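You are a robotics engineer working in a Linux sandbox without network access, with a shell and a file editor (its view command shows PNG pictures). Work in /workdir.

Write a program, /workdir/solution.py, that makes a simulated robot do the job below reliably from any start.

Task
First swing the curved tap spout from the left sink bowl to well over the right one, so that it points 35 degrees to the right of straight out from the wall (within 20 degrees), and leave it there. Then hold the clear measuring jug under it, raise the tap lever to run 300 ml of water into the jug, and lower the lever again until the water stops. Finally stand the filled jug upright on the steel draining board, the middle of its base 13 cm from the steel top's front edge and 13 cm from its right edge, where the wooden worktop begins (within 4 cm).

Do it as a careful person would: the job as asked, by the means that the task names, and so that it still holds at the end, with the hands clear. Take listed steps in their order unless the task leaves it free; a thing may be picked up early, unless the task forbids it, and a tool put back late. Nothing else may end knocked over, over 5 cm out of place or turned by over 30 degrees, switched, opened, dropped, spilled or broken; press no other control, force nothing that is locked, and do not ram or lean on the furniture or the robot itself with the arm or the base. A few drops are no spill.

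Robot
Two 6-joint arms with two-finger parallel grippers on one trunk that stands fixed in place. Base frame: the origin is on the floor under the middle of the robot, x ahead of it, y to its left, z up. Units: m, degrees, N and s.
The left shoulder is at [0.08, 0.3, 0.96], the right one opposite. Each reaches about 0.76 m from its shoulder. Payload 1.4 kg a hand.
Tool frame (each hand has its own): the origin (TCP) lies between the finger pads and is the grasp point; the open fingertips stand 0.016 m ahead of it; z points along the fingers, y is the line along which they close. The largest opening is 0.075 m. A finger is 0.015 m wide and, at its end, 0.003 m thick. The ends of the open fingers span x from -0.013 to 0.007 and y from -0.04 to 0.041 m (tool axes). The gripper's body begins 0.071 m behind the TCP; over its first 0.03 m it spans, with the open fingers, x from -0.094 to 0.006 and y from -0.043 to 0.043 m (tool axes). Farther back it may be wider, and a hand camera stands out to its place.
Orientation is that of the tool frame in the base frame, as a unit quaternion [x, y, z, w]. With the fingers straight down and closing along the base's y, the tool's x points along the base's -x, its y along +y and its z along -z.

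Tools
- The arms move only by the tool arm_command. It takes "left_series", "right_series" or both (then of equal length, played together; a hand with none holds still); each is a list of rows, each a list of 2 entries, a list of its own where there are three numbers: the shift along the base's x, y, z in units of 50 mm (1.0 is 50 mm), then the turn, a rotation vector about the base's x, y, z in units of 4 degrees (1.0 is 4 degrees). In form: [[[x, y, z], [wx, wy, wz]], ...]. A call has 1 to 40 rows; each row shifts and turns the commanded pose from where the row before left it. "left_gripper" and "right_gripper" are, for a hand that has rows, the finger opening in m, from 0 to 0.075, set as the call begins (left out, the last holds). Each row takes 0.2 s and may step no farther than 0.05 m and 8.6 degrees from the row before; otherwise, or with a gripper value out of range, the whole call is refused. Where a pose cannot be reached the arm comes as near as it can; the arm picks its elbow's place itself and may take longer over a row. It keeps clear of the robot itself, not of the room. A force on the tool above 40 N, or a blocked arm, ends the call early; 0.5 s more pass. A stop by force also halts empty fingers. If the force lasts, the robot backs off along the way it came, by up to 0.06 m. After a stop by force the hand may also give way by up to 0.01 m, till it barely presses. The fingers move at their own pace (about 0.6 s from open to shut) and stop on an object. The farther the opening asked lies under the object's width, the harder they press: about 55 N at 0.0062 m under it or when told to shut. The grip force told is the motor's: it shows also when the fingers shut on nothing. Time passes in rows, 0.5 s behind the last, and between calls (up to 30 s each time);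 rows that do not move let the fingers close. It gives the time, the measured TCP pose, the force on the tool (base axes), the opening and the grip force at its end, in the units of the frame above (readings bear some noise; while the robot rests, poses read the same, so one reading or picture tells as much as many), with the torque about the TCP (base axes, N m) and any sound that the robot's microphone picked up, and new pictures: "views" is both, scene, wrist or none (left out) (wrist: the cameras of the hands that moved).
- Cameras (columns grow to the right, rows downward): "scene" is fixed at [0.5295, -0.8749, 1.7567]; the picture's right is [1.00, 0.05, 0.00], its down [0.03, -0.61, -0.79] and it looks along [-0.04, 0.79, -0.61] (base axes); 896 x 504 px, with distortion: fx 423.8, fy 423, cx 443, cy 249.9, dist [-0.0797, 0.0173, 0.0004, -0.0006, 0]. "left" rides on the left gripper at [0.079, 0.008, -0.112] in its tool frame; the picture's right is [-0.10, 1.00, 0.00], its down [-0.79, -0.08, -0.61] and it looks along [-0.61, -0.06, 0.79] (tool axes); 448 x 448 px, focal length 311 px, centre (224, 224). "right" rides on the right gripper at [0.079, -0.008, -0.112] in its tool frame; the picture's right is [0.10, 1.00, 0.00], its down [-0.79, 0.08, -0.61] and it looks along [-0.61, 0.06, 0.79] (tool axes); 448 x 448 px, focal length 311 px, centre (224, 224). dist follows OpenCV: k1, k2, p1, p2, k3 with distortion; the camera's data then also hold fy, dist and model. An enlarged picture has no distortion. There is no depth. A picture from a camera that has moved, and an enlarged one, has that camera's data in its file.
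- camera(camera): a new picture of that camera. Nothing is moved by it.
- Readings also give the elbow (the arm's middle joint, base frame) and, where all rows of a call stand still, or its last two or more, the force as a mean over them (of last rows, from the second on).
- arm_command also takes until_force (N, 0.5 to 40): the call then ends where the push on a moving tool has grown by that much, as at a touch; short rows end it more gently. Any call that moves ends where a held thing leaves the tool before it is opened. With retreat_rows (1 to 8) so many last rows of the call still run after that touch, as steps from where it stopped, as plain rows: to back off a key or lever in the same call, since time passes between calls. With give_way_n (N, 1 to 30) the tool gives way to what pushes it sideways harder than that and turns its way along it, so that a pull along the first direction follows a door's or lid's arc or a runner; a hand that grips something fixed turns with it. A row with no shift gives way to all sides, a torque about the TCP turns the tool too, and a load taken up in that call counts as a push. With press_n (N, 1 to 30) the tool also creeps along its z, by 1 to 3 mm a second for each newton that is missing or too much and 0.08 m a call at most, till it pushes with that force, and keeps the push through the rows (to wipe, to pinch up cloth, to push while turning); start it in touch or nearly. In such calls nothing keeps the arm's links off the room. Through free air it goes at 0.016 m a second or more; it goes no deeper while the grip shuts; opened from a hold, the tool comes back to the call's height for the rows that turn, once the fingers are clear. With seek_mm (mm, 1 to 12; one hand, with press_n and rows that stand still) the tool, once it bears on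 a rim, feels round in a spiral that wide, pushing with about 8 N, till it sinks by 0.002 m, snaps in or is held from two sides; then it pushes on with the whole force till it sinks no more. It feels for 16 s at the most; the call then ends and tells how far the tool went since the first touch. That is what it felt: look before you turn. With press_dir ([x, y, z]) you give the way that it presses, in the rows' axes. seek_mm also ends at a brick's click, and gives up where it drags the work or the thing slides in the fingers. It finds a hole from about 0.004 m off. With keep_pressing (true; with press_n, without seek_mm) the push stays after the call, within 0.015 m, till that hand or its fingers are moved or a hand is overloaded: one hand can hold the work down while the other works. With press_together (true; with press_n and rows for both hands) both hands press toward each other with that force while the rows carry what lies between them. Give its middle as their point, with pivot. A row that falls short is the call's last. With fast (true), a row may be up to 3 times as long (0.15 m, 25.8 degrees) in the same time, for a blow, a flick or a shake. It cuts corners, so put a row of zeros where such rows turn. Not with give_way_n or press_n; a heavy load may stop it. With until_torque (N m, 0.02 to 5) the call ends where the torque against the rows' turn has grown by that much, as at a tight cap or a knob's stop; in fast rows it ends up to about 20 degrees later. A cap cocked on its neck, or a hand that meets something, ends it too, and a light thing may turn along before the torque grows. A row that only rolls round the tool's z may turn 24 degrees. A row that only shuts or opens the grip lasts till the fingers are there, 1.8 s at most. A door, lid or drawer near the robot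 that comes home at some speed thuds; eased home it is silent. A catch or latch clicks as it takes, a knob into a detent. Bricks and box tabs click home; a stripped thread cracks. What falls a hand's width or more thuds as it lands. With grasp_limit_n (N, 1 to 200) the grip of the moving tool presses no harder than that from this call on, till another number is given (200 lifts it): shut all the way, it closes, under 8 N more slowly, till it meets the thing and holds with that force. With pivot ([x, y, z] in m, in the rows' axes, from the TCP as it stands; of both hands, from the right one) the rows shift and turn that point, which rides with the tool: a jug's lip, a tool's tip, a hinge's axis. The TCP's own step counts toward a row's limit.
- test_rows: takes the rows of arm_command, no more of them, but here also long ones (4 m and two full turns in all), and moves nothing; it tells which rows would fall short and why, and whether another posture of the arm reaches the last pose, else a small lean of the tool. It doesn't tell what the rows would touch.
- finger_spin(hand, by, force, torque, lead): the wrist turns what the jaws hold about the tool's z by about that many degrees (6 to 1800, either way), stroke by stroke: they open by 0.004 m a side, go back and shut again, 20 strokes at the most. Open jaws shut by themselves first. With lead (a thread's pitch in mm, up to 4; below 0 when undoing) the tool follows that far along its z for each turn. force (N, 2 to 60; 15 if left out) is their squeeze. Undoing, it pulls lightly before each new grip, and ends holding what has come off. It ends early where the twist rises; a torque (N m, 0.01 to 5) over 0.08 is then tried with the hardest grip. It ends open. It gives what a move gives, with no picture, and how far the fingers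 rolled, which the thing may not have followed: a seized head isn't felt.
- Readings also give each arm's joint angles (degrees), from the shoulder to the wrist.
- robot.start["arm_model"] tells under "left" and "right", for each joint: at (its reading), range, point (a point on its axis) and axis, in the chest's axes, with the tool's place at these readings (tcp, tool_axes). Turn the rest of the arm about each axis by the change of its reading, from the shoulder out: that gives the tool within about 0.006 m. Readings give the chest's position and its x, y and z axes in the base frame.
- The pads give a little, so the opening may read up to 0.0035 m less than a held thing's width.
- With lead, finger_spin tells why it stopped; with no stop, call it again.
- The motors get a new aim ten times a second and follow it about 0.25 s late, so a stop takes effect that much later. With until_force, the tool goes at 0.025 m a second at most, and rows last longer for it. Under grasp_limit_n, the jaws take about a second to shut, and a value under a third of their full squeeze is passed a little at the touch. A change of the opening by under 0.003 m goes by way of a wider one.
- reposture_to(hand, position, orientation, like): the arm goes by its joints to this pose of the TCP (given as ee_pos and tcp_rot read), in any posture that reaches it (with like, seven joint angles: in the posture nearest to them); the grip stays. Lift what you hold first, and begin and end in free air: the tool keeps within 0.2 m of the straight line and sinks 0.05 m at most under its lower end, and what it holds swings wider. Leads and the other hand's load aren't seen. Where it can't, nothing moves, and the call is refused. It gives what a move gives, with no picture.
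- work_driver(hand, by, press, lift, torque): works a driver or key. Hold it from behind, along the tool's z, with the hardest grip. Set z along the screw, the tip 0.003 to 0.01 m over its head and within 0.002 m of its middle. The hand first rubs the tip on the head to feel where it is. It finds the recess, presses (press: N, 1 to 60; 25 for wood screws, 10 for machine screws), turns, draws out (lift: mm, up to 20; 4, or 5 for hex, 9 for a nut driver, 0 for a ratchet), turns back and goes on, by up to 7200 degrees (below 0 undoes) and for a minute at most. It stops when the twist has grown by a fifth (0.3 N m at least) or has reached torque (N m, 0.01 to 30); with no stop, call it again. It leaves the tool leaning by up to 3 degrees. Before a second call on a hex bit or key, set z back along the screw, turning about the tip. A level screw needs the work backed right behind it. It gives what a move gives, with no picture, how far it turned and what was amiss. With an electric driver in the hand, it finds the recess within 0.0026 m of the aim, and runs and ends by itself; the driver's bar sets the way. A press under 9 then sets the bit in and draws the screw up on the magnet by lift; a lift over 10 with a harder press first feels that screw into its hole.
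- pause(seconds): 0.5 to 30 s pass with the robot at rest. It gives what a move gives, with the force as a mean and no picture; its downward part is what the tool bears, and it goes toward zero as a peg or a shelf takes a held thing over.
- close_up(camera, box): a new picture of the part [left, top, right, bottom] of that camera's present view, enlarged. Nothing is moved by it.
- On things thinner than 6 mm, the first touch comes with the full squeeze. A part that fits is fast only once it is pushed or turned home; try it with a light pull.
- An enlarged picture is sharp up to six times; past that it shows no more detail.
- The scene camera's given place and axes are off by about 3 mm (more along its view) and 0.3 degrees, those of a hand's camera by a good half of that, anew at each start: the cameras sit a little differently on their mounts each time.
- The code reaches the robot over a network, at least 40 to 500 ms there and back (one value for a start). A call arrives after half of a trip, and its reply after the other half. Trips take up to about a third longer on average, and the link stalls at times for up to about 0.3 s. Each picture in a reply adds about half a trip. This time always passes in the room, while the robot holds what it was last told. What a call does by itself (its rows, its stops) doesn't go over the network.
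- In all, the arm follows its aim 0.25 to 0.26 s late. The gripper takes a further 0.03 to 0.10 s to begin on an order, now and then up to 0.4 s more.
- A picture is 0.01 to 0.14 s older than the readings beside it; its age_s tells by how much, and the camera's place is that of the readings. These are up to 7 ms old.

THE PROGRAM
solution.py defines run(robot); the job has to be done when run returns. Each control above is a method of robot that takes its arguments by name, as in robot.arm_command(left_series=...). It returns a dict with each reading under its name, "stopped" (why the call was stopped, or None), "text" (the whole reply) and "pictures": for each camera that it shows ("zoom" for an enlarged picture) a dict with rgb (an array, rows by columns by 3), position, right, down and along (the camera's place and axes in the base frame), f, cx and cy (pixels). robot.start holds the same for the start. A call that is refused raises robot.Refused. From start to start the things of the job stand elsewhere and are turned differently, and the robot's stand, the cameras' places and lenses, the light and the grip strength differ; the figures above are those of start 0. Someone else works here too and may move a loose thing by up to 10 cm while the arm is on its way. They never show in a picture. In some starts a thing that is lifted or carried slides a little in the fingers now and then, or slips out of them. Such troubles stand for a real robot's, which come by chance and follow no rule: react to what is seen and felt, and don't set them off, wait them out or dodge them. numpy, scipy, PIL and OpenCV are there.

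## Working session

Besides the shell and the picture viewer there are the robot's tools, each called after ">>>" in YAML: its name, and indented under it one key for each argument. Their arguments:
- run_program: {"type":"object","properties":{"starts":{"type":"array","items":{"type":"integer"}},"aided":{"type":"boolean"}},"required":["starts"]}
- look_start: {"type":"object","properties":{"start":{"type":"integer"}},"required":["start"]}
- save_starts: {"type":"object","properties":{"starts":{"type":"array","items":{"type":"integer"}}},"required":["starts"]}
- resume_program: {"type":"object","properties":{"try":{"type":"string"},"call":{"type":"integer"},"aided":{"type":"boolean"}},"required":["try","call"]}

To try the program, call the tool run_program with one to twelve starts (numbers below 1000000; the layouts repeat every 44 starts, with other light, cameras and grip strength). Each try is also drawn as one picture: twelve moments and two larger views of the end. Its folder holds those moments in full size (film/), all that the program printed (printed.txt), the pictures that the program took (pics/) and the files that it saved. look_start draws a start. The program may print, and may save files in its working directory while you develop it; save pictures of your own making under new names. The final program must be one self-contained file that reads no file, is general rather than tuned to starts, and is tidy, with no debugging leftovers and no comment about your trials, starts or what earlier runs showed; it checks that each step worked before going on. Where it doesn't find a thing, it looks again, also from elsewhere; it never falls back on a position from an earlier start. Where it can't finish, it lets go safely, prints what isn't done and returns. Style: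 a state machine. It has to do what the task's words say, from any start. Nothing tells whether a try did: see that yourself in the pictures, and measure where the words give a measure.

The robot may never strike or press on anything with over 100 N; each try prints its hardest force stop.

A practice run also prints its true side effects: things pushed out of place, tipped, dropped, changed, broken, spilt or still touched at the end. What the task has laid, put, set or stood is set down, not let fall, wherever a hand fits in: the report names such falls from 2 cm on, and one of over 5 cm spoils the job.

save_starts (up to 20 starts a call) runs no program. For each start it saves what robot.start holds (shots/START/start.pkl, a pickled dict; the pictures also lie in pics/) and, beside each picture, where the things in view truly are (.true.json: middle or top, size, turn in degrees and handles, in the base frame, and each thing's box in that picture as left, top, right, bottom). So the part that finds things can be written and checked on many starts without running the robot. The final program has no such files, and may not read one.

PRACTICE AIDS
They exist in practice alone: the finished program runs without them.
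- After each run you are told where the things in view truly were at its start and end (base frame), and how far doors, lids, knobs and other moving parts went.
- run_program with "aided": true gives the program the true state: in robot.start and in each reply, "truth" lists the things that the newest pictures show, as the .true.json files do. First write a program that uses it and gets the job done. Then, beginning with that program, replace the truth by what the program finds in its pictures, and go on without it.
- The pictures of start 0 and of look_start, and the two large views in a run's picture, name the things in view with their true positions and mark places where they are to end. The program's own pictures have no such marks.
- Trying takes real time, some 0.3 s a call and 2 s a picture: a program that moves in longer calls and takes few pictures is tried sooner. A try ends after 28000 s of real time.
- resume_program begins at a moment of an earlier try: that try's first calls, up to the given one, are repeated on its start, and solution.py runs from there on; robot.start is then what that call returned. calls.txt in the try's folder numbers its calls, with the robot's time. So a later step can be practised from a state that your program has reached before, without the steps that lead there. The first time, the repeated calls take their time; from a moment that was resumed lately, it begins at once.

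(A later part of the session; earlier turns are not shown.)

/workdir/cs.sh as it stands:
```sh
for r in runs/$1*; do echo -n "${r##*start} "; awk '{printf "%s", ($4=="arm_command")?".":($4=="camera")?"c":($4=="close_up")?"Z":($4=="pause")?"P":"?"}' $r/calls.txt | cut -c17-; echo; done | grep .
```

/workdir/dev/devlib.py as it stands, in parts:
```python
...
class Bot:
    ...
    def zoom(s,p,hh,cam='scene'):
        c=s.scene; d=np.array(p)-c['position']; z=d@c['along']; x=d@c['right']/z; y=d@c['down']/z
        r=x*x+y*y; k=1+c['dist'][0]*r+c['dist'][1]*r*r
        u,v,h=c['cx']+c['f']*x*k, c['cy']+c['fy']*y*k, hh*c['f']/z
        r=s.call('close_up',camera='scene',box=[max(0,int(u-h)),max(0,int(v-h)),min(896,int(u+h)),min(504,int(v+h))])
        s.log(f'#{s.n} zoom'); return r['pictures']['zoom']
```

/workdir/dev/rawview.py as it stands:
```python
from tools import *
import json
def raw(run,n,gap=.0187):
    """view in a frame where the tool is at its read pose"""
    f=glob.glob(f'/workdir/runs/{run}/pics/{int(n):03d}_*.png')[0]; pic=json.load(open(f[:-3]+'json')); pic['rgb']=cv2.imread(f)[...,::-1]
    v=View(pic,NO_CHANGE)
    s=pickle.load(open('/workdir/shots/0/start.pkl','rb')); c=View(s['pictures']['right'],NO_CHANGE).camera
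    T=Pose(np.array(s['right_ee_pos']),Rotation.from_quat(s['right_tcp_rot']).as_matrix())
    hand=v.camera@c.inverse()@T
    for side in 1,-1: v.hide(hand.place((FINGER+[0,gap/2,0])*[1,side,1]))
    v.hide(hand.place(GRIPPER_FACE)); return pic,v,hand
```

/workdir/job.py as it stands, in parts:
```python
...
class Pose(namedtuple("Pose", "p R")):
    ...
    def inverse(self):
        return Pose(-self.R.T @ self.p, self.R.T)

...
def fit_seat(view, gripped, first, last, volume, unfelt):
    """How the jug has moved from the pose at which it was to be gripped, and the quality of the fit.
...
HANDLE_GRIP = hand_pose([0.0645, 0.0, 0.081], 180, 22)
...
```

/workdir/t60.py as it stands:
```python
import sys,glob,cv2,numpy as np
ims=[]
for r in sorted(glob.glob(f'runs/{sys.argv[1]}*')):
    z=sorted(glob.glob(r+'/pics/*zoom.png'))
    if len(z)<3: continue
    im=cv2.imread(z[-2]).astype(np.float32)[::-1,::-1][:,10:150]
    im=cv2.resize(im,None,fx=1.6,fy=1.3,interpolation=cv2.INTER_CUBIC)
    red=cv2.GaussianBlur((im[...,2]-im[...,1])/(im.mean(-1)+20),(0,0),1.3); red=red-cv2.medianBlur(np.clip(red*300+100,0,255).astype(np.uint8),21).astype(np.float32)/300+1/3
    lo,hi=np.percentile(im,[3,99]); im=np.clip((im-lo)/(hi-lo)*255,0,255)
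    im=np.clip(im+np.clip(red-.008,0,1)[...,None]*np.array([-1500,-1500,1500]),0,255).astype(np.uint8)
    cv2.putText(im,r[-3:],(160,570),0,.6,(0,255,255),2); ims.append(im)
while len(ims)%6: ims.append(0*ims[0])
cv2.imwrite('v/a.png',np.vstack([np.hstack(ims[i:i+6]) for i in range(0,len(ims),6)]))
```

>>> run_program:
  starts: [412,413,414,415,416,417,418,419,420,421,422]

```text
start 412: the program ran to its end; ended at 226 s after 107 calls; force stops 0; side effects: none; picture: runs/089_start412/film.png
truly, at the start (base frame, m): tap spout middle [0.753, 0.164, 1.173], turned to -45.0 degrees (shut 35.0, open -45.0); measuring jug middle [0.6, -0.46, 0.969], turned -8.0 degrees; steel draining board top [0.515, -0.37, 0.897], turned -90.0 degrees; power button middle [0.331, -0.564, 0.79], slid to -0.0 (shut 0.0, open 0.002); tap mixer knob middle [0.79, 0.193, 0.96], turned to 0.0 degrees (shut 0.0, open 60.0); tap lever middle [0.79, 0.187, 1.007], turned to 0.0 degrees (shut 0.0, open 32.0); wire drying rack middle [0.675, 0.653, 0.907], turned -90.0 degrees; left sink door middle [0.344, 0.416, 0.503], turned to 0.0 degrees (shut 0.0, open 105.0); dish soap bottle middle [0.895, 0.124, 0.984], turned -52.0 degrees; dish soap bottle middle [0.863, 0.064, 0.987], turned -43.0 degrees
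truly, at the end (base frame, m): tap spout middle [0.748, 0.098, 1.173], turned to 34.8 degrees (shut 35.0, open -45.0); measuring jug middle [0.421, -0.412, 0.969], turned 140.0 degrees
truly, parts that move: tap spout turns from 35 (shut) to -45 (open) degrees: -45 at the start, -45 to 34.8 on the way, 34.8 at the end; power button slides from 0 (shut) to 2 (open) mm: -0 at the start, -0 to -0 on the way, -0 at the end; tap mixer knob turns from 0 (shut) to 60 (open) degrees: 0 at the start, -2.1 to 0 on the way, -1.9 at the end; tap lever turns from 0 (shut) to 32 (open) degrees: 0 at the start, 0 to 18.3 on the way, -0 at the end; left sink door turns from 0 (shut) to 105 (open) degrees: 0 at the start, 0 to 0 on the way, 0 at the end
Done. Water seen in the jug: 308 ml.

start 413: the program ran to its end; ended at 187 s after 81 calls; force stops 0; side effects: none; picture: runs/089_start413/film.png
truly, at the start (base frame, m): tap spout middle [0.753, 0.164, 1.173], turned to -45.0 degrees (shut 35.0, open -45.0); measuring jug middle [0.545, -0.418, 0.969], turned 180.0 degrees; steel draining board top [0.515, -0.37, 0.897], turned -90.0 degrees; power button middle [0.331, -0.564, 0.79], slid to -0.0 (shut 0.0, open 0.002)
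truly, at the end (base frame, m): tap spout middle [0.747, 0.098, 1.173], turned to 34.4 degrees (shut 35.0, open -45.0); measuring jug middle [0.422, -0.411, 0.969], turned 140.0 degrees; steel draining board top [0.515, -0.37, 0.897], turned -90.0 degrees
truly, parts that move: tap spout turns from 35 (shut) to -45 (open) degrees: -45 at the start, -45 to 34.4 on the way, 34.4 at the end; power button slides from 0 (shut) to 2 (open) mm: -0 at the start, -0 to -0 on the way, -0 at the end; tap lever turns from 0 (shut) to 32 (open) degrees: 0 at the start, 0 to 18.8 on the way, -0 at the end; tap mixer knob turns from 0 (shut) to 60 (open) degrees: 0 at the start, -2 to 0 on the way, -2 at the end
Done. Water seen in the jug: 303 ml.

start 414: the program ran to its end; ended at 182 s after 77 calls; force stops 0; side effects: none; picture: runs/089_start414/film.png
truly, at the start (base frame, m): tap spout middle [0.753, 0.164, 1.173], turned to -45.0 degrees (shut 35.0, open -45.0); measuring jug middle [0.447, -0.399, 0.969], turned -169.0 degrees; steel draining board top [0.515, -0.37, 0.897], turned -90.0 degrees; power button middle [0.331, -0.564, 0.79], slid to -0.0 (shut 0.0, open 0.002)
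truly, at the end (base frame, m): tap spout middle [0.748, 0.098, 1.173], turned to 35.4 degrees (shut 35.0, open -45.0); measuring jug middle [0.423, -0.412, 0.969], turned 140.0 degrees; steel draining board top [0.515, -0.37, 0.897], turned -90.0 degrees
truly, parts that move: tap spout turns from 35 (shut) to -45 (open) degrees: -45 at the start, -45 to 35.4 on the way, 35.4 at the end; power button slides from 0 (shut) to 2 (open) mm: -0 at the start, -0 to -0 on the way, -0 at the end; tap lever turns from 0 (shut) to 32 (open) degrees: 0 at the start, 0 to 18.6 on the way, -0 at the end; tap mixer knob turns from 0 (shut) to 60 (open) degrees: 0 at the start, -2.3 to 0 on the way, -2.3 at the end
Done. Water seen in the jug: 293 ml.

start 415: the program ran to its end; ended at 257 s after 105 calls; force stops 0; side effects: none; picture: runs/089_start415/film.png
truly, at the start (base frame, m): tap spout middle [0.753, 0.264, 1.173], turned to -45.0 degrees (shut 35.0, open -45.0); measuring jug middle [0.489, -0.384, 0.969], turned -17.0 degrees; steel draining board top [0.515, -0.27, 0.897], turned -90.0 degrees; power button middle [0.331, -0.463, 0.79], slid to -0.0 (shut 0.0, open 0.002)
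truly, at the end (base frame, m): tap spout middle [0.747, 0.198, 1.173], turned to 34.7 degrees (shut 35.0, open -45.0); measuring jug middle [0.421, -0.316, 0.969], turned 155.0 degrees; tap lever middle [0.791, 0.287, 1.007], turned to -0.0 degrees (shut 0.0, open 32.0)
truly, parts that move: tap spout turns from 35 (shut) to -45 (open) degrees: -45 at the start, -45 to 34.7 on the way, 34.7 at the end; power button slides from 0 (shut) to 2 (open) mm: -0 at the start, -0 to -0 on the way, -0 at the end; tap lever turns from 0 (shut) to 32 (open) degrees: 0 at the start, 0 to 18.4 on the way, -0 at the end; tap mixer knob turns from 0 (shut) to 60 (open) degrees: 0 at the start, -1.1 to 0 on the way, -0.8 at the end
Done. Water seen in the jug: 297 ml.

start 416: the program ran to its end; ended at 186 s after 80 calls; force stops 0; side effects: none; picture: runs/089_start416/film.png
truly, at the start (base frame, m): tap spout middle [0.753, 0.164, 1.173], turned to -45.0 degrees (shut 35.0, open -45.0); measuring jug middle [0.505, -0.315, 0.969], turned -140.0 degrees; steel draining board top [0.515, -0.37, 0.897], turned -90.0 degrees; power button middle [0.331, -0.564, 0.79], slid to -0.0 (shut 0.0, open 0.002)
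truly, at the end (base frame, m): tap spout middle [0.747, 0.099, 1.173], turned to 33.3 degrees (shut 35.0, open -45.0); measuring jug middle [0.421, -0.406, 0.969], turned 141.0 degrees; steel draining board top [0.515, -0.37, 0.897], turned -90.0 degrees
truly, parts that move: tap spout turns from 35 (shut) to -45 (open) degrees: -45 at the start, -45 to 33.3 on the way, 33.3 at the end; power button slides from 0 (shut) to 2 (open) mm: -0 at the start, -0 to -0 on the way, -0 at the end; tap lever turns from 0 (shut) to 32 (open) degrees: 0 at the start, 0 to 18.7 on the way, -0 at the end; tap mixer knob turns from 0 (shut) to 60 (open) degrees: 0 at the start, -1.5 to 0 on the way, -1.5 at the end
Done. Water seen in the jug: 302 ml.

start 417: the program ran to its end; ended at 256 s after 105 calls; force stops 0; side effects: none; picture: runs/089_start417/film.png
truly, at the start (base frame, m): tap spout middle [0.753, 0.164, 1.173], turned to -45.0 degrees (shut 35.0, open -45.0); measuring jug middle [0.613, -0.486, 0.971], turned -8.0 degrees; steel draining board top [0.515, -0.37, 0.897], turned -90.0 degrees; power button middle [0.331, -0.564, 0.79], slid to -0.0 (shut 0.0, open 0.002)
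truly, at the end (base frame, m): tap spout middle [0.747, 0.098, 1.173], turned to 34.5 degrees (shut 35.0, open -45.0); measuring jug middle [0.422, -0.413, 0.969], turned 140.0 degrees; steel draining board top [0.515, -0.37, 0.897], turned -90.0 degrees
truly, parts that move: tap spout turns from 35 (shut) to -45 (open) degrees: -45 at the start, -45 to 34.5 on the way, 34.5 at the end; power button slides from 0 (shut) to 2 (open) mm: -0 at the start, -0 to -0 on the way, -0 at the end; tap lever turns from 0 (shut) to 32 (open) degrees: 0 at the start, 0 to 18.2 on the way, -0 at the end; tap mixer knob turns from 0 (shut) to 60 (open) degrees: 0 at the start, -1.8 to 0 on the way, -1.1 at the end; soap pump slides from 0 (shut) to 16 (open) mm: -0 at the start, -0 to -0 on the way, -0 at the end
Done. Water seen in the jug: 304 ml.

start 418: the program ran to its end; ended at 243 s after 107 calls; force stops 0; side effects: none; picture: runs/089_start418/film.png
truly, at the start (base frame, m): tap spout middle [0.753, 0.264, 1.173], turned to -45.0 degrees (shut 35.0, open -45.0); measuring jug middle [0.531, -0.181, 0.969], turned 32.0 degrees; steel draining board top [0.515, -0.27, 0.897], turned -90.0 degrees; power button middle [0.331, -0.463, 0.79], slid to -0.0 (shut 0.0, open 0.002); tumbler middle [0.52, -0.71, 0.946], turned -90.0 degrees
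truly, at the end (base frame, m): tap spout middle [0.748, 0.197, 1.173], turned to 36.0 degrees (shut 35.0, open -45.0); measuring jug middle [0.422, -0.316, 0.969], turned 155.0 degrees; steel draining board top [0.515, -0.27, 0.897], turned -90.0 degrees; tap lever middle [0.791, 0.287, 1.007], turned to -0.0 degrees (shut 0.0, open 32.0)
truly, parts that move: tap spout turns from 35 (shut) to -45 (open) degrees: -45 at the start, -45 to 36 on the way, 36 at the end; power button slides from 0 (shut) to 2 (open) mm: -0 at the start, -0 to -0 on the way, -0 at the end; tap lever turns from 0 (shut) to 32 (open) degrees: 0 at the start, 0 to 18.6 on the way, -0 at the end; tap mixer knob turns from 0 (shut) to 60 (open) degrees: 0 at the start, -1 to 0 on the way, -0.9 at the end
Done. Water seen in the jug: 294 ml.

start 419: the program ran to its end; ended at 373 s after 187 calls; force stops 0; side effects: none; picture: runs/089_start419/film.png
truly, at the start (base frame, m): tap spout middle [0.753, 0.364, 1.173], turned to -45.0 degrees (shut 35.0, open -45.0); measuring jug middle [0.572, -0.264, 0.969], turned -95.0 degrees; steel draining board top [0.515, -0.17, 0.897], turned -90.0 degrees; power button middle [0.331, -0.363, 0.79], slid to -0.0 (shut 0.0, open 0.002); tumbler middle [0.52, -0.61, 0.946], turned -90.0 degrees; mug middle [0.48, -0.77, 0.947], turned 150.0 degrees
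truly, at the end (base frame, m): tap spout middle [0.747, 0.298, 1.173], turned to 34.5 degrees (shut 35.0, open -45.0); measuring jug middle [0.429, -0.221, 0.969], turned 170.0 degrees; steel draining board top [0.515, -0.17, 0.897], turned -90.0 degrees; power button middle [0.331, -0.363, 0.79], slid to -0.0 (shut 0.0, open 0.002); tap lever middle [0.791, 0.387, 1.007], turned to -0.0 degrees (shut 0.0, open 32.0)
truly, parts that move: tap spout turns from 35 (shut) to -45 (open) degrees: -45 at the start, -45 to 34.5 on the way, 34.5 at the end; power button slides from 0 (shut) to 2 (open) mm: -0 at the start, -0 to -0 on the way, -0 at the end; tap lever turns from 0 (shut) to 32 (open) degrees: 0 at the start, 0 to 18.3 on the way, -0 at the end; tap mixer knob turns from 0 (shut) to 60 (open) degrees: 0 at the start, -0.9 to 0 on the way, -0.9 at the end
Done. Water seen in the jug: 293 ml.

start 420: the program ran to its end; ended at 229 s after 103 calls; force stops 0; side effects: none; picture: runs/089_start420/film.png
truly, at the start (base frame, m): tap spout middle [0.753, 0.164, 1.173], turned to -45.0 degrees (shut 35.0, open -45.0); measuring jug middle [0.553, -0.342, 0.969], turned 75.0 degrees; steel draining board top [0.515, -0.37, 0.897], turned -90.0 degrees; power button middle [0.331, -0.564, 0.79], slid to -0.0 (shut 0.0, open 0.002)
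truly, at the end (base frame, m): tap spout middle [0.747, 0.098, 1.173], turned to 34.3 degrees (shut 35.0, open -45.0); measuring jug middle [0.427, -0.413, 0.969], turned 141.0 degrees; steel draining board top [0.515, -0.37, 0.897], turned -90.0 degrees
truly, parts that move: tap spout turns from 35 (shut) to -45 (open) degrees: -45 at the start, -45 to 34.3 on the way, 34.3 at the end; power button slides from 0 (shut) to 2 (open) mm: -0 at the start, -0 to -0 on the way, -0 at the end; tap lever turns from 0 (shut) to 32 (open) degrees: 0 at the start, 0 to 19.2 on the way, -0 at the end; tap mixer knob turns from 0 (shut) to 60 (open) degrees: 0 at the start, -1.7 to 0 on the way, -1.7 at the end
Done. Water seen in the jug: 301 ml.

start 421: the program ran to its end; ended at 296 s after 130 calls; force stops 0; side effects: none; picture: runs/089_start421/film.png
truly, at the start (base frame, m): tap spout middle [0.753, 0.164, 1.173], turned to -45.0 degrees (shut 35.0, open -45.0); measuring jug middle [0.417, -0.443, 0.969], turned -11.0 degrees; steel draining board top [0.515, -0.37, 0.897], turned -90.0 degrees; power button middle [0.331, -0.564, 0.79], slid to -0.0 (shut 0.0, open 0.002)
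truly, at the end (base frame, m): tap spout middle [0.747, 0.098, 1.173], turned to 34.7 degrees (shut 35.0, open -45.0); measuring jug middle [0.421, -0.409, 0.969], turned 140.0 degrees
truly, parts that move: tap spout turns from 35 (shut) to -45 (open) degrees: -45 at the start, -45 to 34.7 on the way, 34.7 at the end; power button slides from 0 (shut) to 2 (open) mm: -0 at the start, -0 to -0 on the way, -0 at the end; tap lever turns from 0 (shut) to 32 (open) degrees: 0 at the start, 0 to 18.4 on the way, -0 at the end; tap mixer knob turns from 0 (shut) to 60 (open) degrees: 0 at the start, -2.4 to 0.1 on the way, -2.4 at the end
Done. Water seen in the jug: 295 ml.

start 422: the program ran to its end; ended at 218 s after 95 calls; force stops 0; side effects: none; picture: runs/089_start422/film.png
truly, at the start (base frame, m): tap spout middle [0.753, 0.164, 1.173], turned to -45.0 degrees (shut 35.0, open -45.0); measuring jug middle [0.578, -0.312, 0.969], turned 75.0 degrees; steel draining board top [0.515, -0.37, 0.897], turned -90.0 degrees; power button middle [0.331, -0.564, 0.79], slid to -0.0 (shut 0.0, open 0.002)
truly, at the end (base frame, m): tap spout middle [0.747, 0.099, 1.173], turned to 34.0 degrees (shut 35.0, open -45.0); measuring jug middle [0.422, -0.411, 0.969], turned 141.0 degrees; steel draining board top [0.515, -0.37, 0.897], turned -90.0 degrees
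truly, parts that move: tap spout turns from 35 (shut) to -45 (open) degrees: -45 at the start, -45 to 34 on the way, 34 at the end; power button slides from 0 (shut) to 2 (open) mm: -0 at the start, -0 to -0 on the way, -0 at the end; tap lever turns from 0 (shut) to 32 (open) degrees: 0 at the start, 0 to 19.2 on the way, -0 at the end; tap mixer knob turns from 0 (shut) to 60 (open) degrees: 0 at the start, -1.1 to 0 on the way, -1.1 at the end
Done. Water seen in the jug: 309 ml.
```

>>> run_program:
  starts: [423,424,425,426,427,428,429,430,431,432,433]

```text
start 423: the program ran to its end; ended at 237 s after 109 calls; force stops 0; side effects: none; picture: runs/090_start423/film.png
truly, at the start (base frame, m): tap spout middle [0.753, 0.364, 1.173], turned to -45.0 degrees (shut 35.0, open -45.0); measuring jug middle [0.48, -0.192, 0.969], turned 77.0 degrees; steel draining board top [0.515, -0.17, 0.897], turned -90.0 degrees; power button middle [0.331, -0.363, 0.79], slid to -0.0 (shut 0.0, open 0.002); tumbler middle [0.52, -0.61, 0.946], turned -90.0 degrees
truly, at the end (base frame, m): tap spout middle [0.747, 0.299, 1.173], turned to 33.8 degrees (shut 35.0, open -45.0); measuring jug middle [0.418, -0.22, 0.969], turned 170.0 degrees; steel draining board top [0.515, -0.17, 0.897], turned -90.0 degrees; tap lever middle [0.791, 0.387, 1.007], turned to -0.0 degrees (shut 0.0, open 32.0)
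truly, parts that move: tap spout turns from 35 (shut) to -45 (open) degrees: -45 at the start, -45 to 33.8 on the way, 33.8 at the end; power button slides from 0 (shut) to 2 (open) mm: -0 at the start, -0 to -0 on the way, -0 at the end; tap lever turns from 0 (shut) to 32 (open) degrees: 0 at the start, 0 to 19 on the way, -0 at the end; tap mixer knob turns from 0 (shut) to 60 (open) degrees: 0 at the start, -1 to 0.1 on the way, -1 at the end
Done. Water seen in the jug: 298 ml.

start 424: the program ran to its end; ended at 243 s after 94 calls; force stops 0; side effects: none; picture: runs/090_start424/film.png
truly, at the start (base frame, m): tap spout middle [0.753, 0.114, 1.173], turned to -45.0 degrees (shut 35.0, open -45.0); measuring jug middle [0.594, -0.443, 0.969], turned -140.0 degrees; steel draining board top [0.515, -0.42, 0.897], turned -90.0 degrees; power button middle [0.331, -0.614, 0.79], slid to -0.0 (shut 0.0, open 0.002)
truly, at the end (base frame, m): tap spout middle [0.747, 0.049, 1.173], turned to 32.9 degrees (shut 35.0, open -45.0); measuring jug middle [0.426, -0.459, 0.969], turned 134.0 degrees; steel draining board top [0.515, -0.42, 0.897], turned -90.0 degrees
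truly, parts that move: tap spout turns from 35 (shut) to -45 (open) degrees: -45 at the start, -45 to 32.9 on the way, 32.9 at the end; power button slides from 0 (shut) to 2 (open) mm: -0 at the start, -0 to -0 on the way, -0 at the end; tap lever turns from 0 (shut) to 32 (open) degrees: 0 at the start, 0 to 18.6 on the way, -0 at the end; tap mixer knob turns from 0 (shut) to 60 (open) degrees: 0 at the start, -1.6 to 0 on the way, -1.3 at the end
Done. Water seen in the jug: 305 ml.

start 425: the program ran to its end; ended at 176 s after 78 calls; force stops 0; side effects: none; picture: runs/090_start425/film.png
truly, at the start (base frame, m): tap spout middle [0.753, 0.264, 1.173], turned to -45.0 degrees (shut 35.0, open -45.0); measuring jug middle [0.532, -0.24, 0.969], turned 145.0 degrees; steel draining board top [0.515, -0.27, 0.897], turned -90.0 degrees; power button middle [0.331, -0.463, 0.79], slid to -0.0 (shut 0.0, open 0.002); tumbler middle [0.52, -0.71, 0.946], turned -90.0 degrees
truly, at the end (base frame, m): tap spout middle [0.747, 0.198, 1.173], turned to 34.6 degrees (shut 35.0, open -45.0); measuring jug middle [0.421, -0.316, 0.969], turned 155.0 degrees; steel draining board top [0.515, -0.27, 0.897], turned -90.0 degrees; tap lever middle [0.791, 0.287, 1.007], turned to -0.0 degrees (shut 0.0, open 32.0)
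truly, parts that move: tap spout turns from 35 (shut) to -45 (open) degrees: -45 at the start, -45 to 34.6 on the way, 34.6 at the end; power button slides from 0 (shut) to 2 (open) mm: -0 at the start, -0 to -0 on the way, -0 at the end; tap lever turns from 0 (shut) to 32 (open) degrees: 0 at the start, 0 to 18.7 on the way, -0 at the end; tap mixer knob turns from 0 (shut) to 60 (open) degrees: 0 at the start, -1.6 to 0 on the way, -1.6 at the end
Done. Water seen in the jug: 294 ml.

start 426: the program ran to its end; ended at 181 s after 77 calls; force stops 0; side effects: none; picture: runs/090_start426/film.png
truly, at the start (base frame, m): tap spout middle [0.753, 0.164, 1.173], turned to -45.0 degrees (shut 35.0, open -45.0); measuring jug middle [0.414, -0.447, 0.969], turned 161.0 degrees; steel draining board top [0.515, -0.37, 0.897], turned -90.0 degrees; power button middle [0.331, -0.564, 0.79], slid to -0.0 (shut 0.0, open 0.002)
truly, at the end (base frame, m): tap spout middle [0.747, 0.098, 1.173], turned to 34.8 degrees (shut 35.0, open -45.0); measuring jug middle [0.424, -0.414, 0.969], turned 140.0 degrees; steel draining board top [0.515, -0.37, 0.897], turned -90.0 degrees
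truly, parts that move: tap spout turns from 35 (shut) to -45 (open) degrees: -45 at the start, -45 to 34.8 on the way, 34.8 at the end; power button slides from 0 (shut) to 2 (open) mm: -0 at the start, -0 to -0 on the way, -0 at the end; tap lever turns from 0 (shut) to 32 (open) degrees: 0 at the start, 0 to 19 on the way, -0 at the end; tap mixer knob turns from 0 (shut) to 60 (open) degrees: 0 at the start, -1.8 to 0 on the way, -1.8 at the end
Done. Water seen in the jug: 296 ml.

start 427: the program ran to its end; ended at 249 s after 106 calls; force stops 0; side effects: none; picture: runs/090_start427/film.png
truly, at the start (base frame, m): tap spout middle [0.753, 0.364, 1.173], turned to -45.0 degrees (shut 35.0, open -45.0); measuring jug middle [0.496, -0.14, 0.969], turned 36.0 degrees; power button middle [0.331, -0.363, 0.79], slid to -0.0 (shut 0.0, open 0.002); tumbler middle [0.52, -0.61, 0.946], turned -90.0 degrees; mug middle [0.48, -0.77, 0.947], turned 150.0 degrees
truly, at the end (base frame, m): tap spout middle [0.747, 0.299, 1.173], turned to 34.0 degrees (shut 35.0, open -45.0); measuring jug middle [0.422, -0.219, 0.969], turned 171.0 degrees; steel draining board top [0.515, -0.17, 0.897], turned -90.0 degrees; tap lever middle [0.791, 0.387, 1.007], turned to -0.0 degrees (shut 0.0, open 32.0)
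truly, parts that move: tap spout turns from 35 (shut) to -45 (open) degrees: -45 at the start, -45 to 34 on the way, 34 at the end; power button slides from 0 (shut) to 2 (open) mm: -0 at the start, -0 to -0 on the way, -0 at the end; tap lever turns from 0 (shut) to 32 (open) degrees: 0 at the start, 0 to 19 on the way, -0 at the end; tap mixer knob turns from 0 (shut) to 60 (open) degrees: 0 at the start, -1.3 to 0 on the way, -1.2 at the end
Done. Water seen in the jug: 299 ml.

start 428: the program ran to its end; ended at 302 s after 138 calls; force stops 0; side effects: none; picture: runs/090_start428/film.png
truly, at the start (base frame, m): tap spout middle [0.753, 0.114, 1.173], turned to -45.0 degrees (shut 35.0, open -45.0); measuring jug middle [0.539, -0.405, 0.969], turned -69.0 degrees; steel draining board top [0.515, -0.42, 0.897], turned -90.0 degrees; power button middle [0.331, -0.614, 0.79], slid to -0.0 (shut 0.0, open 0.002)
truly, at the end (base frame, m): tap spout middle [0.746, 0.051, 1.173], turned to 31.4 degrees (shut 35.0, open -45.0); measuring jug middle [0.421, -0.457, 0.969], turned 134.0 degrees; steel draining board top [0.515, -0.42, 0.897], turned -90.0 degrees
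truly, parts that move: tap spout turns from 35 (shut) to -45 (open) degrees: -45 at the start, -45 to 31.4 on the way, 31.4 at the end; power button slides from 0 (shut) to 2 (open) mm: -0 at the start, -0 to -0 on the way, -0 at the end; tap lever turns from 0 (shut) to 32 (open) degrees: 0 at the start, 0 to 17.8 on the way, -0 at the end; tap mixer knob turns from 0 (shut) to 60 (open) degrees: 0 at the start, -1.7 to 0 on the way, -0.7 at the end
Done. Water seen in the jug: 298 ml.

start 429: the program ran to its end; ended at 228 s after 92 calls; force stops 0; side effects: none; picture: runs/090_start429/film.png
truly, at the start (base frame, m): tap spout middle [0.753, 0.364, 1.173], turned to -45.0 degrees (shut 35.0, open -45.0); measuring jug middle [0.451, -0.108, 0.969], turned -76.0 degrees; steel draining board top [0.515, -0.17, 0.897], turned -90.0 degrees; power button middle [0.331, -0.363, 0.79], slid to -0.0 (shut 0.0, open 0.002); tumbler middle [0.52, -0.61, 0.946], turned -90.0 degrees
truly, at the end (base frame, m): tap spout middle [0.747, 0.299, 1.173], turned to 33.3 degrees (shut 35.0, open -45.0); measuring jug middle [0.421, -0.22, 0.969], turned 170.0 degrees; steel draining board top [0.515, -0.17, 0.897], turned -90.0 degrees; tap lever middle [0.791, 0.387, 1.007], turned to -0.0 degrees (shut 0.0, open 32.0)
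truly, parts that move: tap spout turns from 35 (shut) to -45 (open) degrees: -45 at the start, -45 to 33.3 on the way, 33.3 at the end; power button slides from 0 (shut) to 2 (open) mm: -0 at the start, -0 to -0 on the way, -0 at the end; tap lever turns from 0 (shut) to 32 (open) degrees: 0 at the start, 0 to 19 on the way, -0 at the end; tap mixer knob turns from 0 (shut) to 60 (open) degrees: 0 at the start, -1 to 0 on the way, -0.7 at the end
Done. Water seen in the jug: 303 ml.

start 430: the program ran to its end; ended at 239 s after 114 calls; force stops 0; side effects: none; picture: runs/090_start430/film.png
truly, at the start (base frame, m): tap spout middle [0.753, 0.164, 1.173], turned to -45.0 degrees (shut 35.0, open -45.0); measuring jug middle [0.451, -0.463, 0.969], turned 98.0 degrees; power button middle [0.331, -0.564, 0.79], slid to -0.0 (shut 0.0, open 0.002)
truly, at the end (base frame, m): tap spout middle [0.748, 0.097, 1.173], turned to 36.0 degrees (shut 35.0, open -45.0); measuring jug middle [0.423, -0.414, 0.969], turned 140.0 degrees; steel draining board top [0.515, -0.37, 0.897], turned -90.0 degrees
truly, parts that move: tap spout turns from 35 (shut) to -45 (open) degrees: -45 at the start, -45 to 36 on the way, 36 at the end; power button slides from 0 (shut) to 2 (open) mm: -0 at the start, -0 to -0 on the way, -0 at the end; tap lever turns from 0 (shut) to 32 (open) degrees: 0 at the start, 0 to 18.5 on the way, -0 at the end; tap mixer knob turns from 0 (shut) to 60 (open) degrees: 0 at the start, -1.6 to 0 on the way, -1.2 at the end
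Done. Water seen in the jug: 303 ml.

start 431: the program ran to its end; ended at 251 s after 110 calls; force stops 0; side effects: none; picture: runs/090_start431/film.png
truly, at the start (base frame, m): tap spout middle [0.753, 0.364, 1.173], turned to -45.0 degrees (shut 35.0, open -45.0); measuring jug middle [0.583, -0.175, 0.969], turned 28.0 degrees; steel draining board top [0.515, -0.17, 0.897], turned -90.0 degrees; power button middle [0.331, -0.363, 0.79], slid to -0.0 (shut 0.0, open 0.002)
truly, at the end (base frame, m): tap spout middle [0.748, 0.298, 1.173], turned to 35.2 degrees (shut 35.0, open -45.0); measuring jug middle [0.421, -0.221, 0.969], turned 170.0 degrees; steel draining board top [0.515, -0.17, 0.897], turned -90.0 degrees; tap lever middle [0.791, 0.387, 1.007], turned to -0.0 degrees (shut 0.0, open 32.0)
truly, parts that move: tap spout turns from 35 (shut) to -45 (open) degrees: -45 at the start, -45 to 35.2 on the way, 35.2 at the end; power button slides from 0 (shut) to 2 (open) mm: -0 at the start, -0 to -0 on the way, -0 at the end; tap lever turns from 0 (shut) to 32 (open) degrees: 0 at the start, 0 to 18.4 on the way, -0 at the end; tap mixer knob turns from 0 (shut) to 60 (open) degrees: 0 at the start, -0.7 to 0.2 on the way, -0.7 at the end
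Done. Water seen in the jug: 295 ml.

start 432: the program ran to its end; ended at 241 s after 112 calls; force stops 0; side effects: none; picture: runs/090_start432/film.png
truly, at the start (base frame, m): tap spout middle [0.753, 0.214, 1.173], turned to -45.0 degrees (shut 35.0, open -45.0); measuring jug middle [0.584, -0.427, 0.971], turned 33.0 degrees; steel draining board top [0.515, -0.32, 0.897], turned -90.0 degrees; power button middle [0.331, -0.514, 0.79], slid to -0.0 (shut 0.0, open 0.002)
truly, at the end (base frame, m): tap spout middle [0.748, 0.148, 1.173], turned to 35.2 degrees (shut 35.0, open -45.0); measuring jug middle [0.423, -0.365, 0.969], turned 147.0 degrees; steel draining board top [0.515, -0.32, 0.897], turned -90.0 degrees
truly, parts that move: tap spout turns from 35 (shut) to -45 (open) degrees: -45 at the start, -45 to 35.2 on the way, 35.2 at the end; power button slides from 0 (shut) to 2 (open) mm: -0 at the start, -0 to -0 on the way, -0 at the end; tap lever turns from 0 (shut) to 32 (open) degrees: 0 at the start, 0 to 18.4 on the way, -0 at the end; tap mixer knob turns from 0 (shut) to 60 (open) degrees: 0 at the start, -1.6 to 0 on the way, -1.6 at the end
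Done. Water seen in the jug: 294 ml.

start 433: the program ran to its end; ended at 233 s after 106 calls; force stops 0; side effects: none; picture: runs/090_start433/film.png
truly, at the start (base frame, m): tap spout middle [0.753, 0.264, 1.173], turned to -45.0 degrees (shut 35.0, open -45.0); measuring jug middle [0.488, -0.213, 0.969], turned -38.0 degrees; steel draining board top [0.515, -0.27, 0.897], turned -90.0 degrees; power button middle [0.331, -0.463, 0.79], slid to -0.0 (shut 0.0, open 0.002); tumbler middle [0.52, -0.71, 0.946], turned -90.0 degrees
truly, at the end (base frame, m): tap spout middle [0.747, 0.198, 1.173], turned to 34.3 degrees (shut 35.0, open -45.0); measuring jug middle [0.424, -0.317, 0.969], turned 155.0 degrees; steel draining board top [0.515, -0.27, 0.897], turned -90.0 degrees; tap lever middle [0.791, 0.287, 1.007], turned to -0.0 degrees (shut 0.0, open 32.0)
truly, parts that move: tap spout turns from 35 (shut) to -45 (open) degrees: -45 at the start, -45 to 34.3 on the way, 34.3 at the end; power button slides from 0 (shut) to 2 (open) mm: -0 at the start, -0 to -0 on the way, -0 at the end; tap lever turns from 0 (shut) to 32 (open) degrees: 0 at the start, 0 to 18.1 on the way, -0 at the end; tap mixer knob turns from 0 (shut) to 60 (open) degrees: 0 at the start, -1 to 0 on the way, -1 at the end
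Done. Water seen in the jug: 297 ml.
```

```bash
cd /workdir; cmp solution.py dev/final_087.py && grep -cE "open\(|truth|import (job|harness)" solution.py; python3 t60.py 090; python3 -c "
import cv2; i=cv2.imread('v/a.png'); cv2.imwrite('v/levels_090.png',cv2.resize(i,None,fx=.7,fy=.7,interpolation=cv2.INTER_AREA))"; for p in 086 087 088 089 090; do sh cs.sh $p; done | python3 -c "
import sys,re
for l in sys.stdin:
    n=len(re.findall(r'c\.{7,}cZ',l))
    if n>1: print(n,'set-downs:',l.strip())"
```

```text
0
2 set-downs: 421 .Z.cZ.cZ.........cZ.cZ.........cZ.cZ..c.cc.cc.c.......cZ.cZ...c.c.c..c..c.c.c....PcZ.PcZ.PcZ....PcZ.c.c........cZ.
2 set-downs: 428 c.Z.cZ.cZ..........cZ.cZ.........cZ.cZ...c.c.cc.cc.c.........cZ.cZ...c.c.c..c..c.c.c....PcZ.PcZ.PcZ....PcZ.c..c........cZ.
2 set-downs: 430 .Z.cZ.cZ.........cZ.cZ...c.cc.c.......cZ.cZ...c.c.c..c..c.c.c.....PcZ.PcZ.PcZ....PcZ.c.c.......cZ.
```

View /workdir/v/levels_090.png

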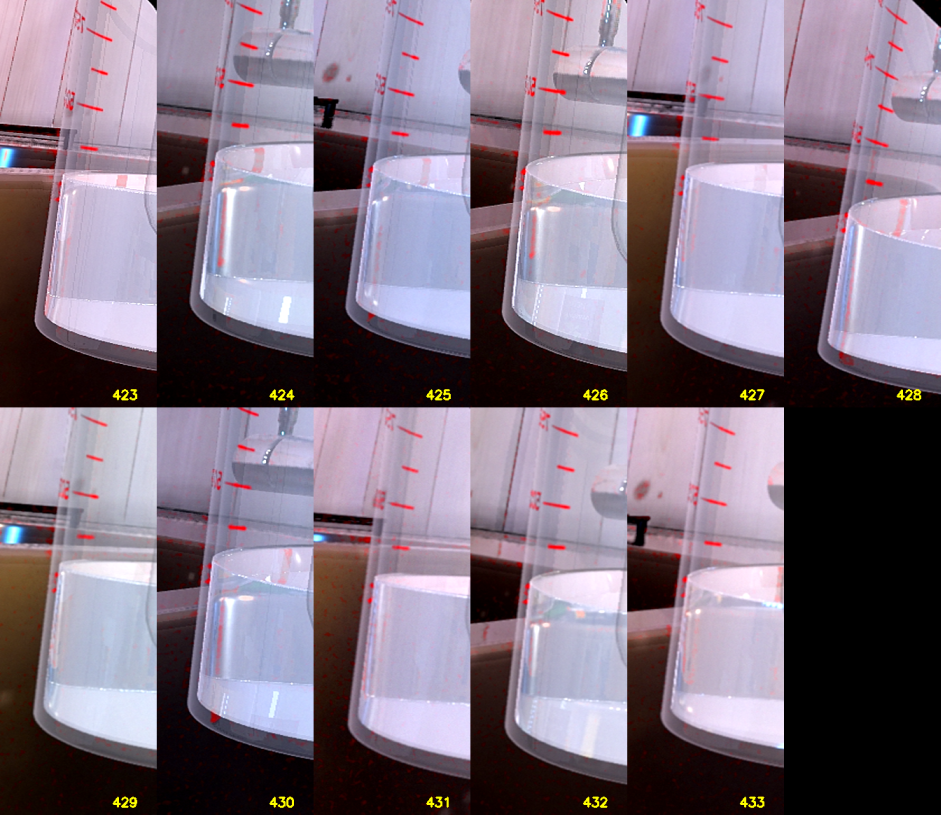

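```bash
cd /workdir && sh cs.sh 089_start419; python3 - <<'E'
import glob,cv2,numpy as np
def tile(f,t):
    im=cv2.resize(cv2.imread(f),(190,190),interpolation=cv2.INTER_AREA); im=(255*(im/255)**.7).astype(np.uint8); cv2.putText(im,t,(3,186),0,.45,(0,255,255),1); return im
z=sorted(glob.glob('runs/089_start419/pics/*zoom.png')); print(len(z))
pick=[z[i] for i in np.linspace(0,len(z)-6,18).astype(int)]
ims=[tile(f,'419/'+f[-12:-9]) for f in pick]
for r in '089_start421','090_start428','090_start430':
    fs=sorted(glob.glob(f'runs/{r}/pics/*right.png')); ns=[int(f[-13:-10]) for f in fs]
    i=next(i for i in range(len(ns)-1) if ns[i+1]==ns[i]+1)
    ims+=[tile(fs[k],f'{r[-3:]}/{ns[k]}') for k in (i-1,i+1)]
cv2.imwrite('v/check_419.png',np.vstack([np.hstack(ims[i:i+6]) for i in range(0,24,6)]))
E
```

```text
419 .Z.cZ.cZ..........cZ.cZ...c...cZ.cZ.cZ.cZ.cZ...c...cZ.cZ...c...cZ.cZ...c...cZ.cZ...c...cZ.cZ...c...cZ.cZ...c...cZ.cZ...c.c.c..c..c.c.c....PcZ.PcZ.PcZ....PcZ.c..c.......cZ.
27
```

View /workdir/v/check_419.png

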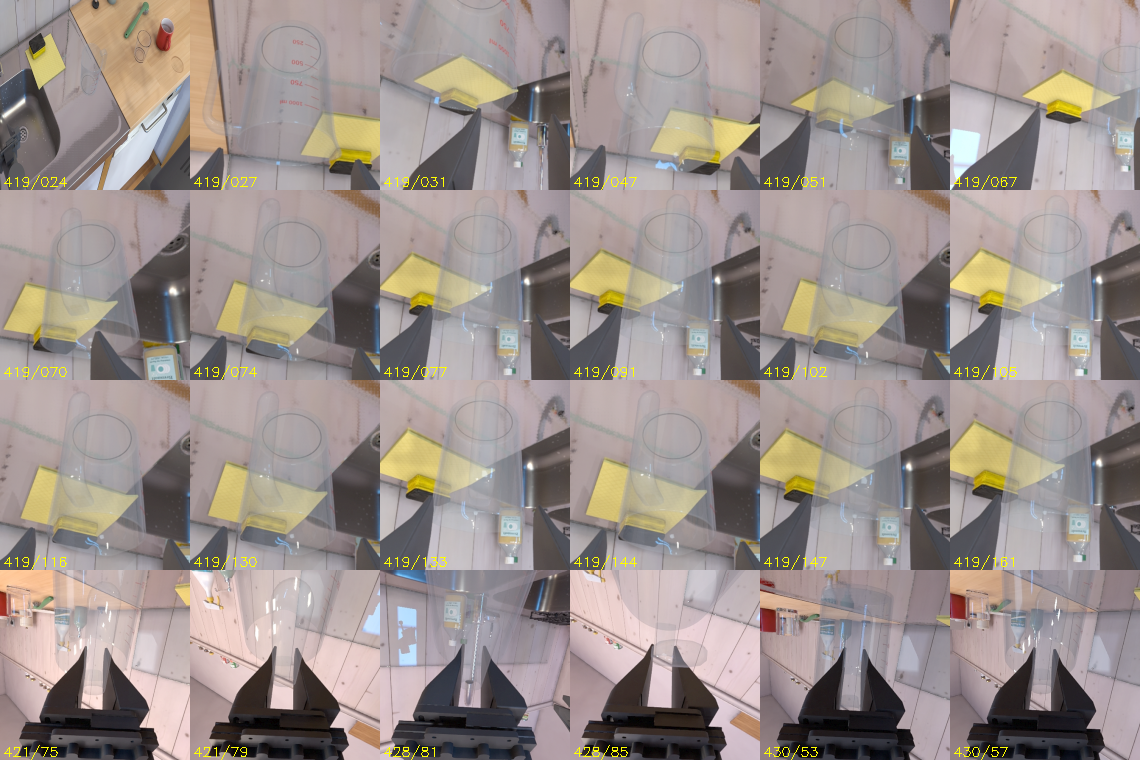

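```bash
cd /workdir; cat > t93.py <<'E'
import sys; sys.path.insert(0,'dev')
from rawview import raw
import glob,numpy as np, job as S
def q(run,n):
    pic,v,hand=raw(run,n); first=np.array([-.0045,0,0,0,0,0.])
    x,ql=S.fit_seat(v,hand@S.HANDLE_GRIP.inverse(),first,first,0.,lambda s:np.abs((first-s)@[0,0,53,0,.037,0]))
    return f'{n}: q {ql:.3f} rise {1000*x[2]:.0f} tip {x[4]:.0f}'
ns=[int(f[-13:-10]) for f in sorted(glob.glob('runs/089_start419/pics/*right.png'))]
zs={int(f[-12:-9]) for f in glob.glob('runs/089_start419/pics/*zoom.png')}
print(*[q('089_start419',n) for n in ns if n>50 and n+1 not in zs][:10],sep='\n')
E
timeout 300 python3 t93.py 2>&1 | tail -12
```

```text
56: q 0.102 rise 3 tip 1
82: q 0.093 rise 3 tip 1
96: q 0.084 rise -1 tip 1
110: q 0.090 rise 2 tip 2
124: q 0.096 rise 2 tip 1
138: q 0.087 rise 3 tip 2
152: q 0.096 rise -1 tip 3
165: q 0.121 rise -4 tip 5
168: q 0.152 rise 1 tip 1
170: q 0.152 rise 0 tip 2
```

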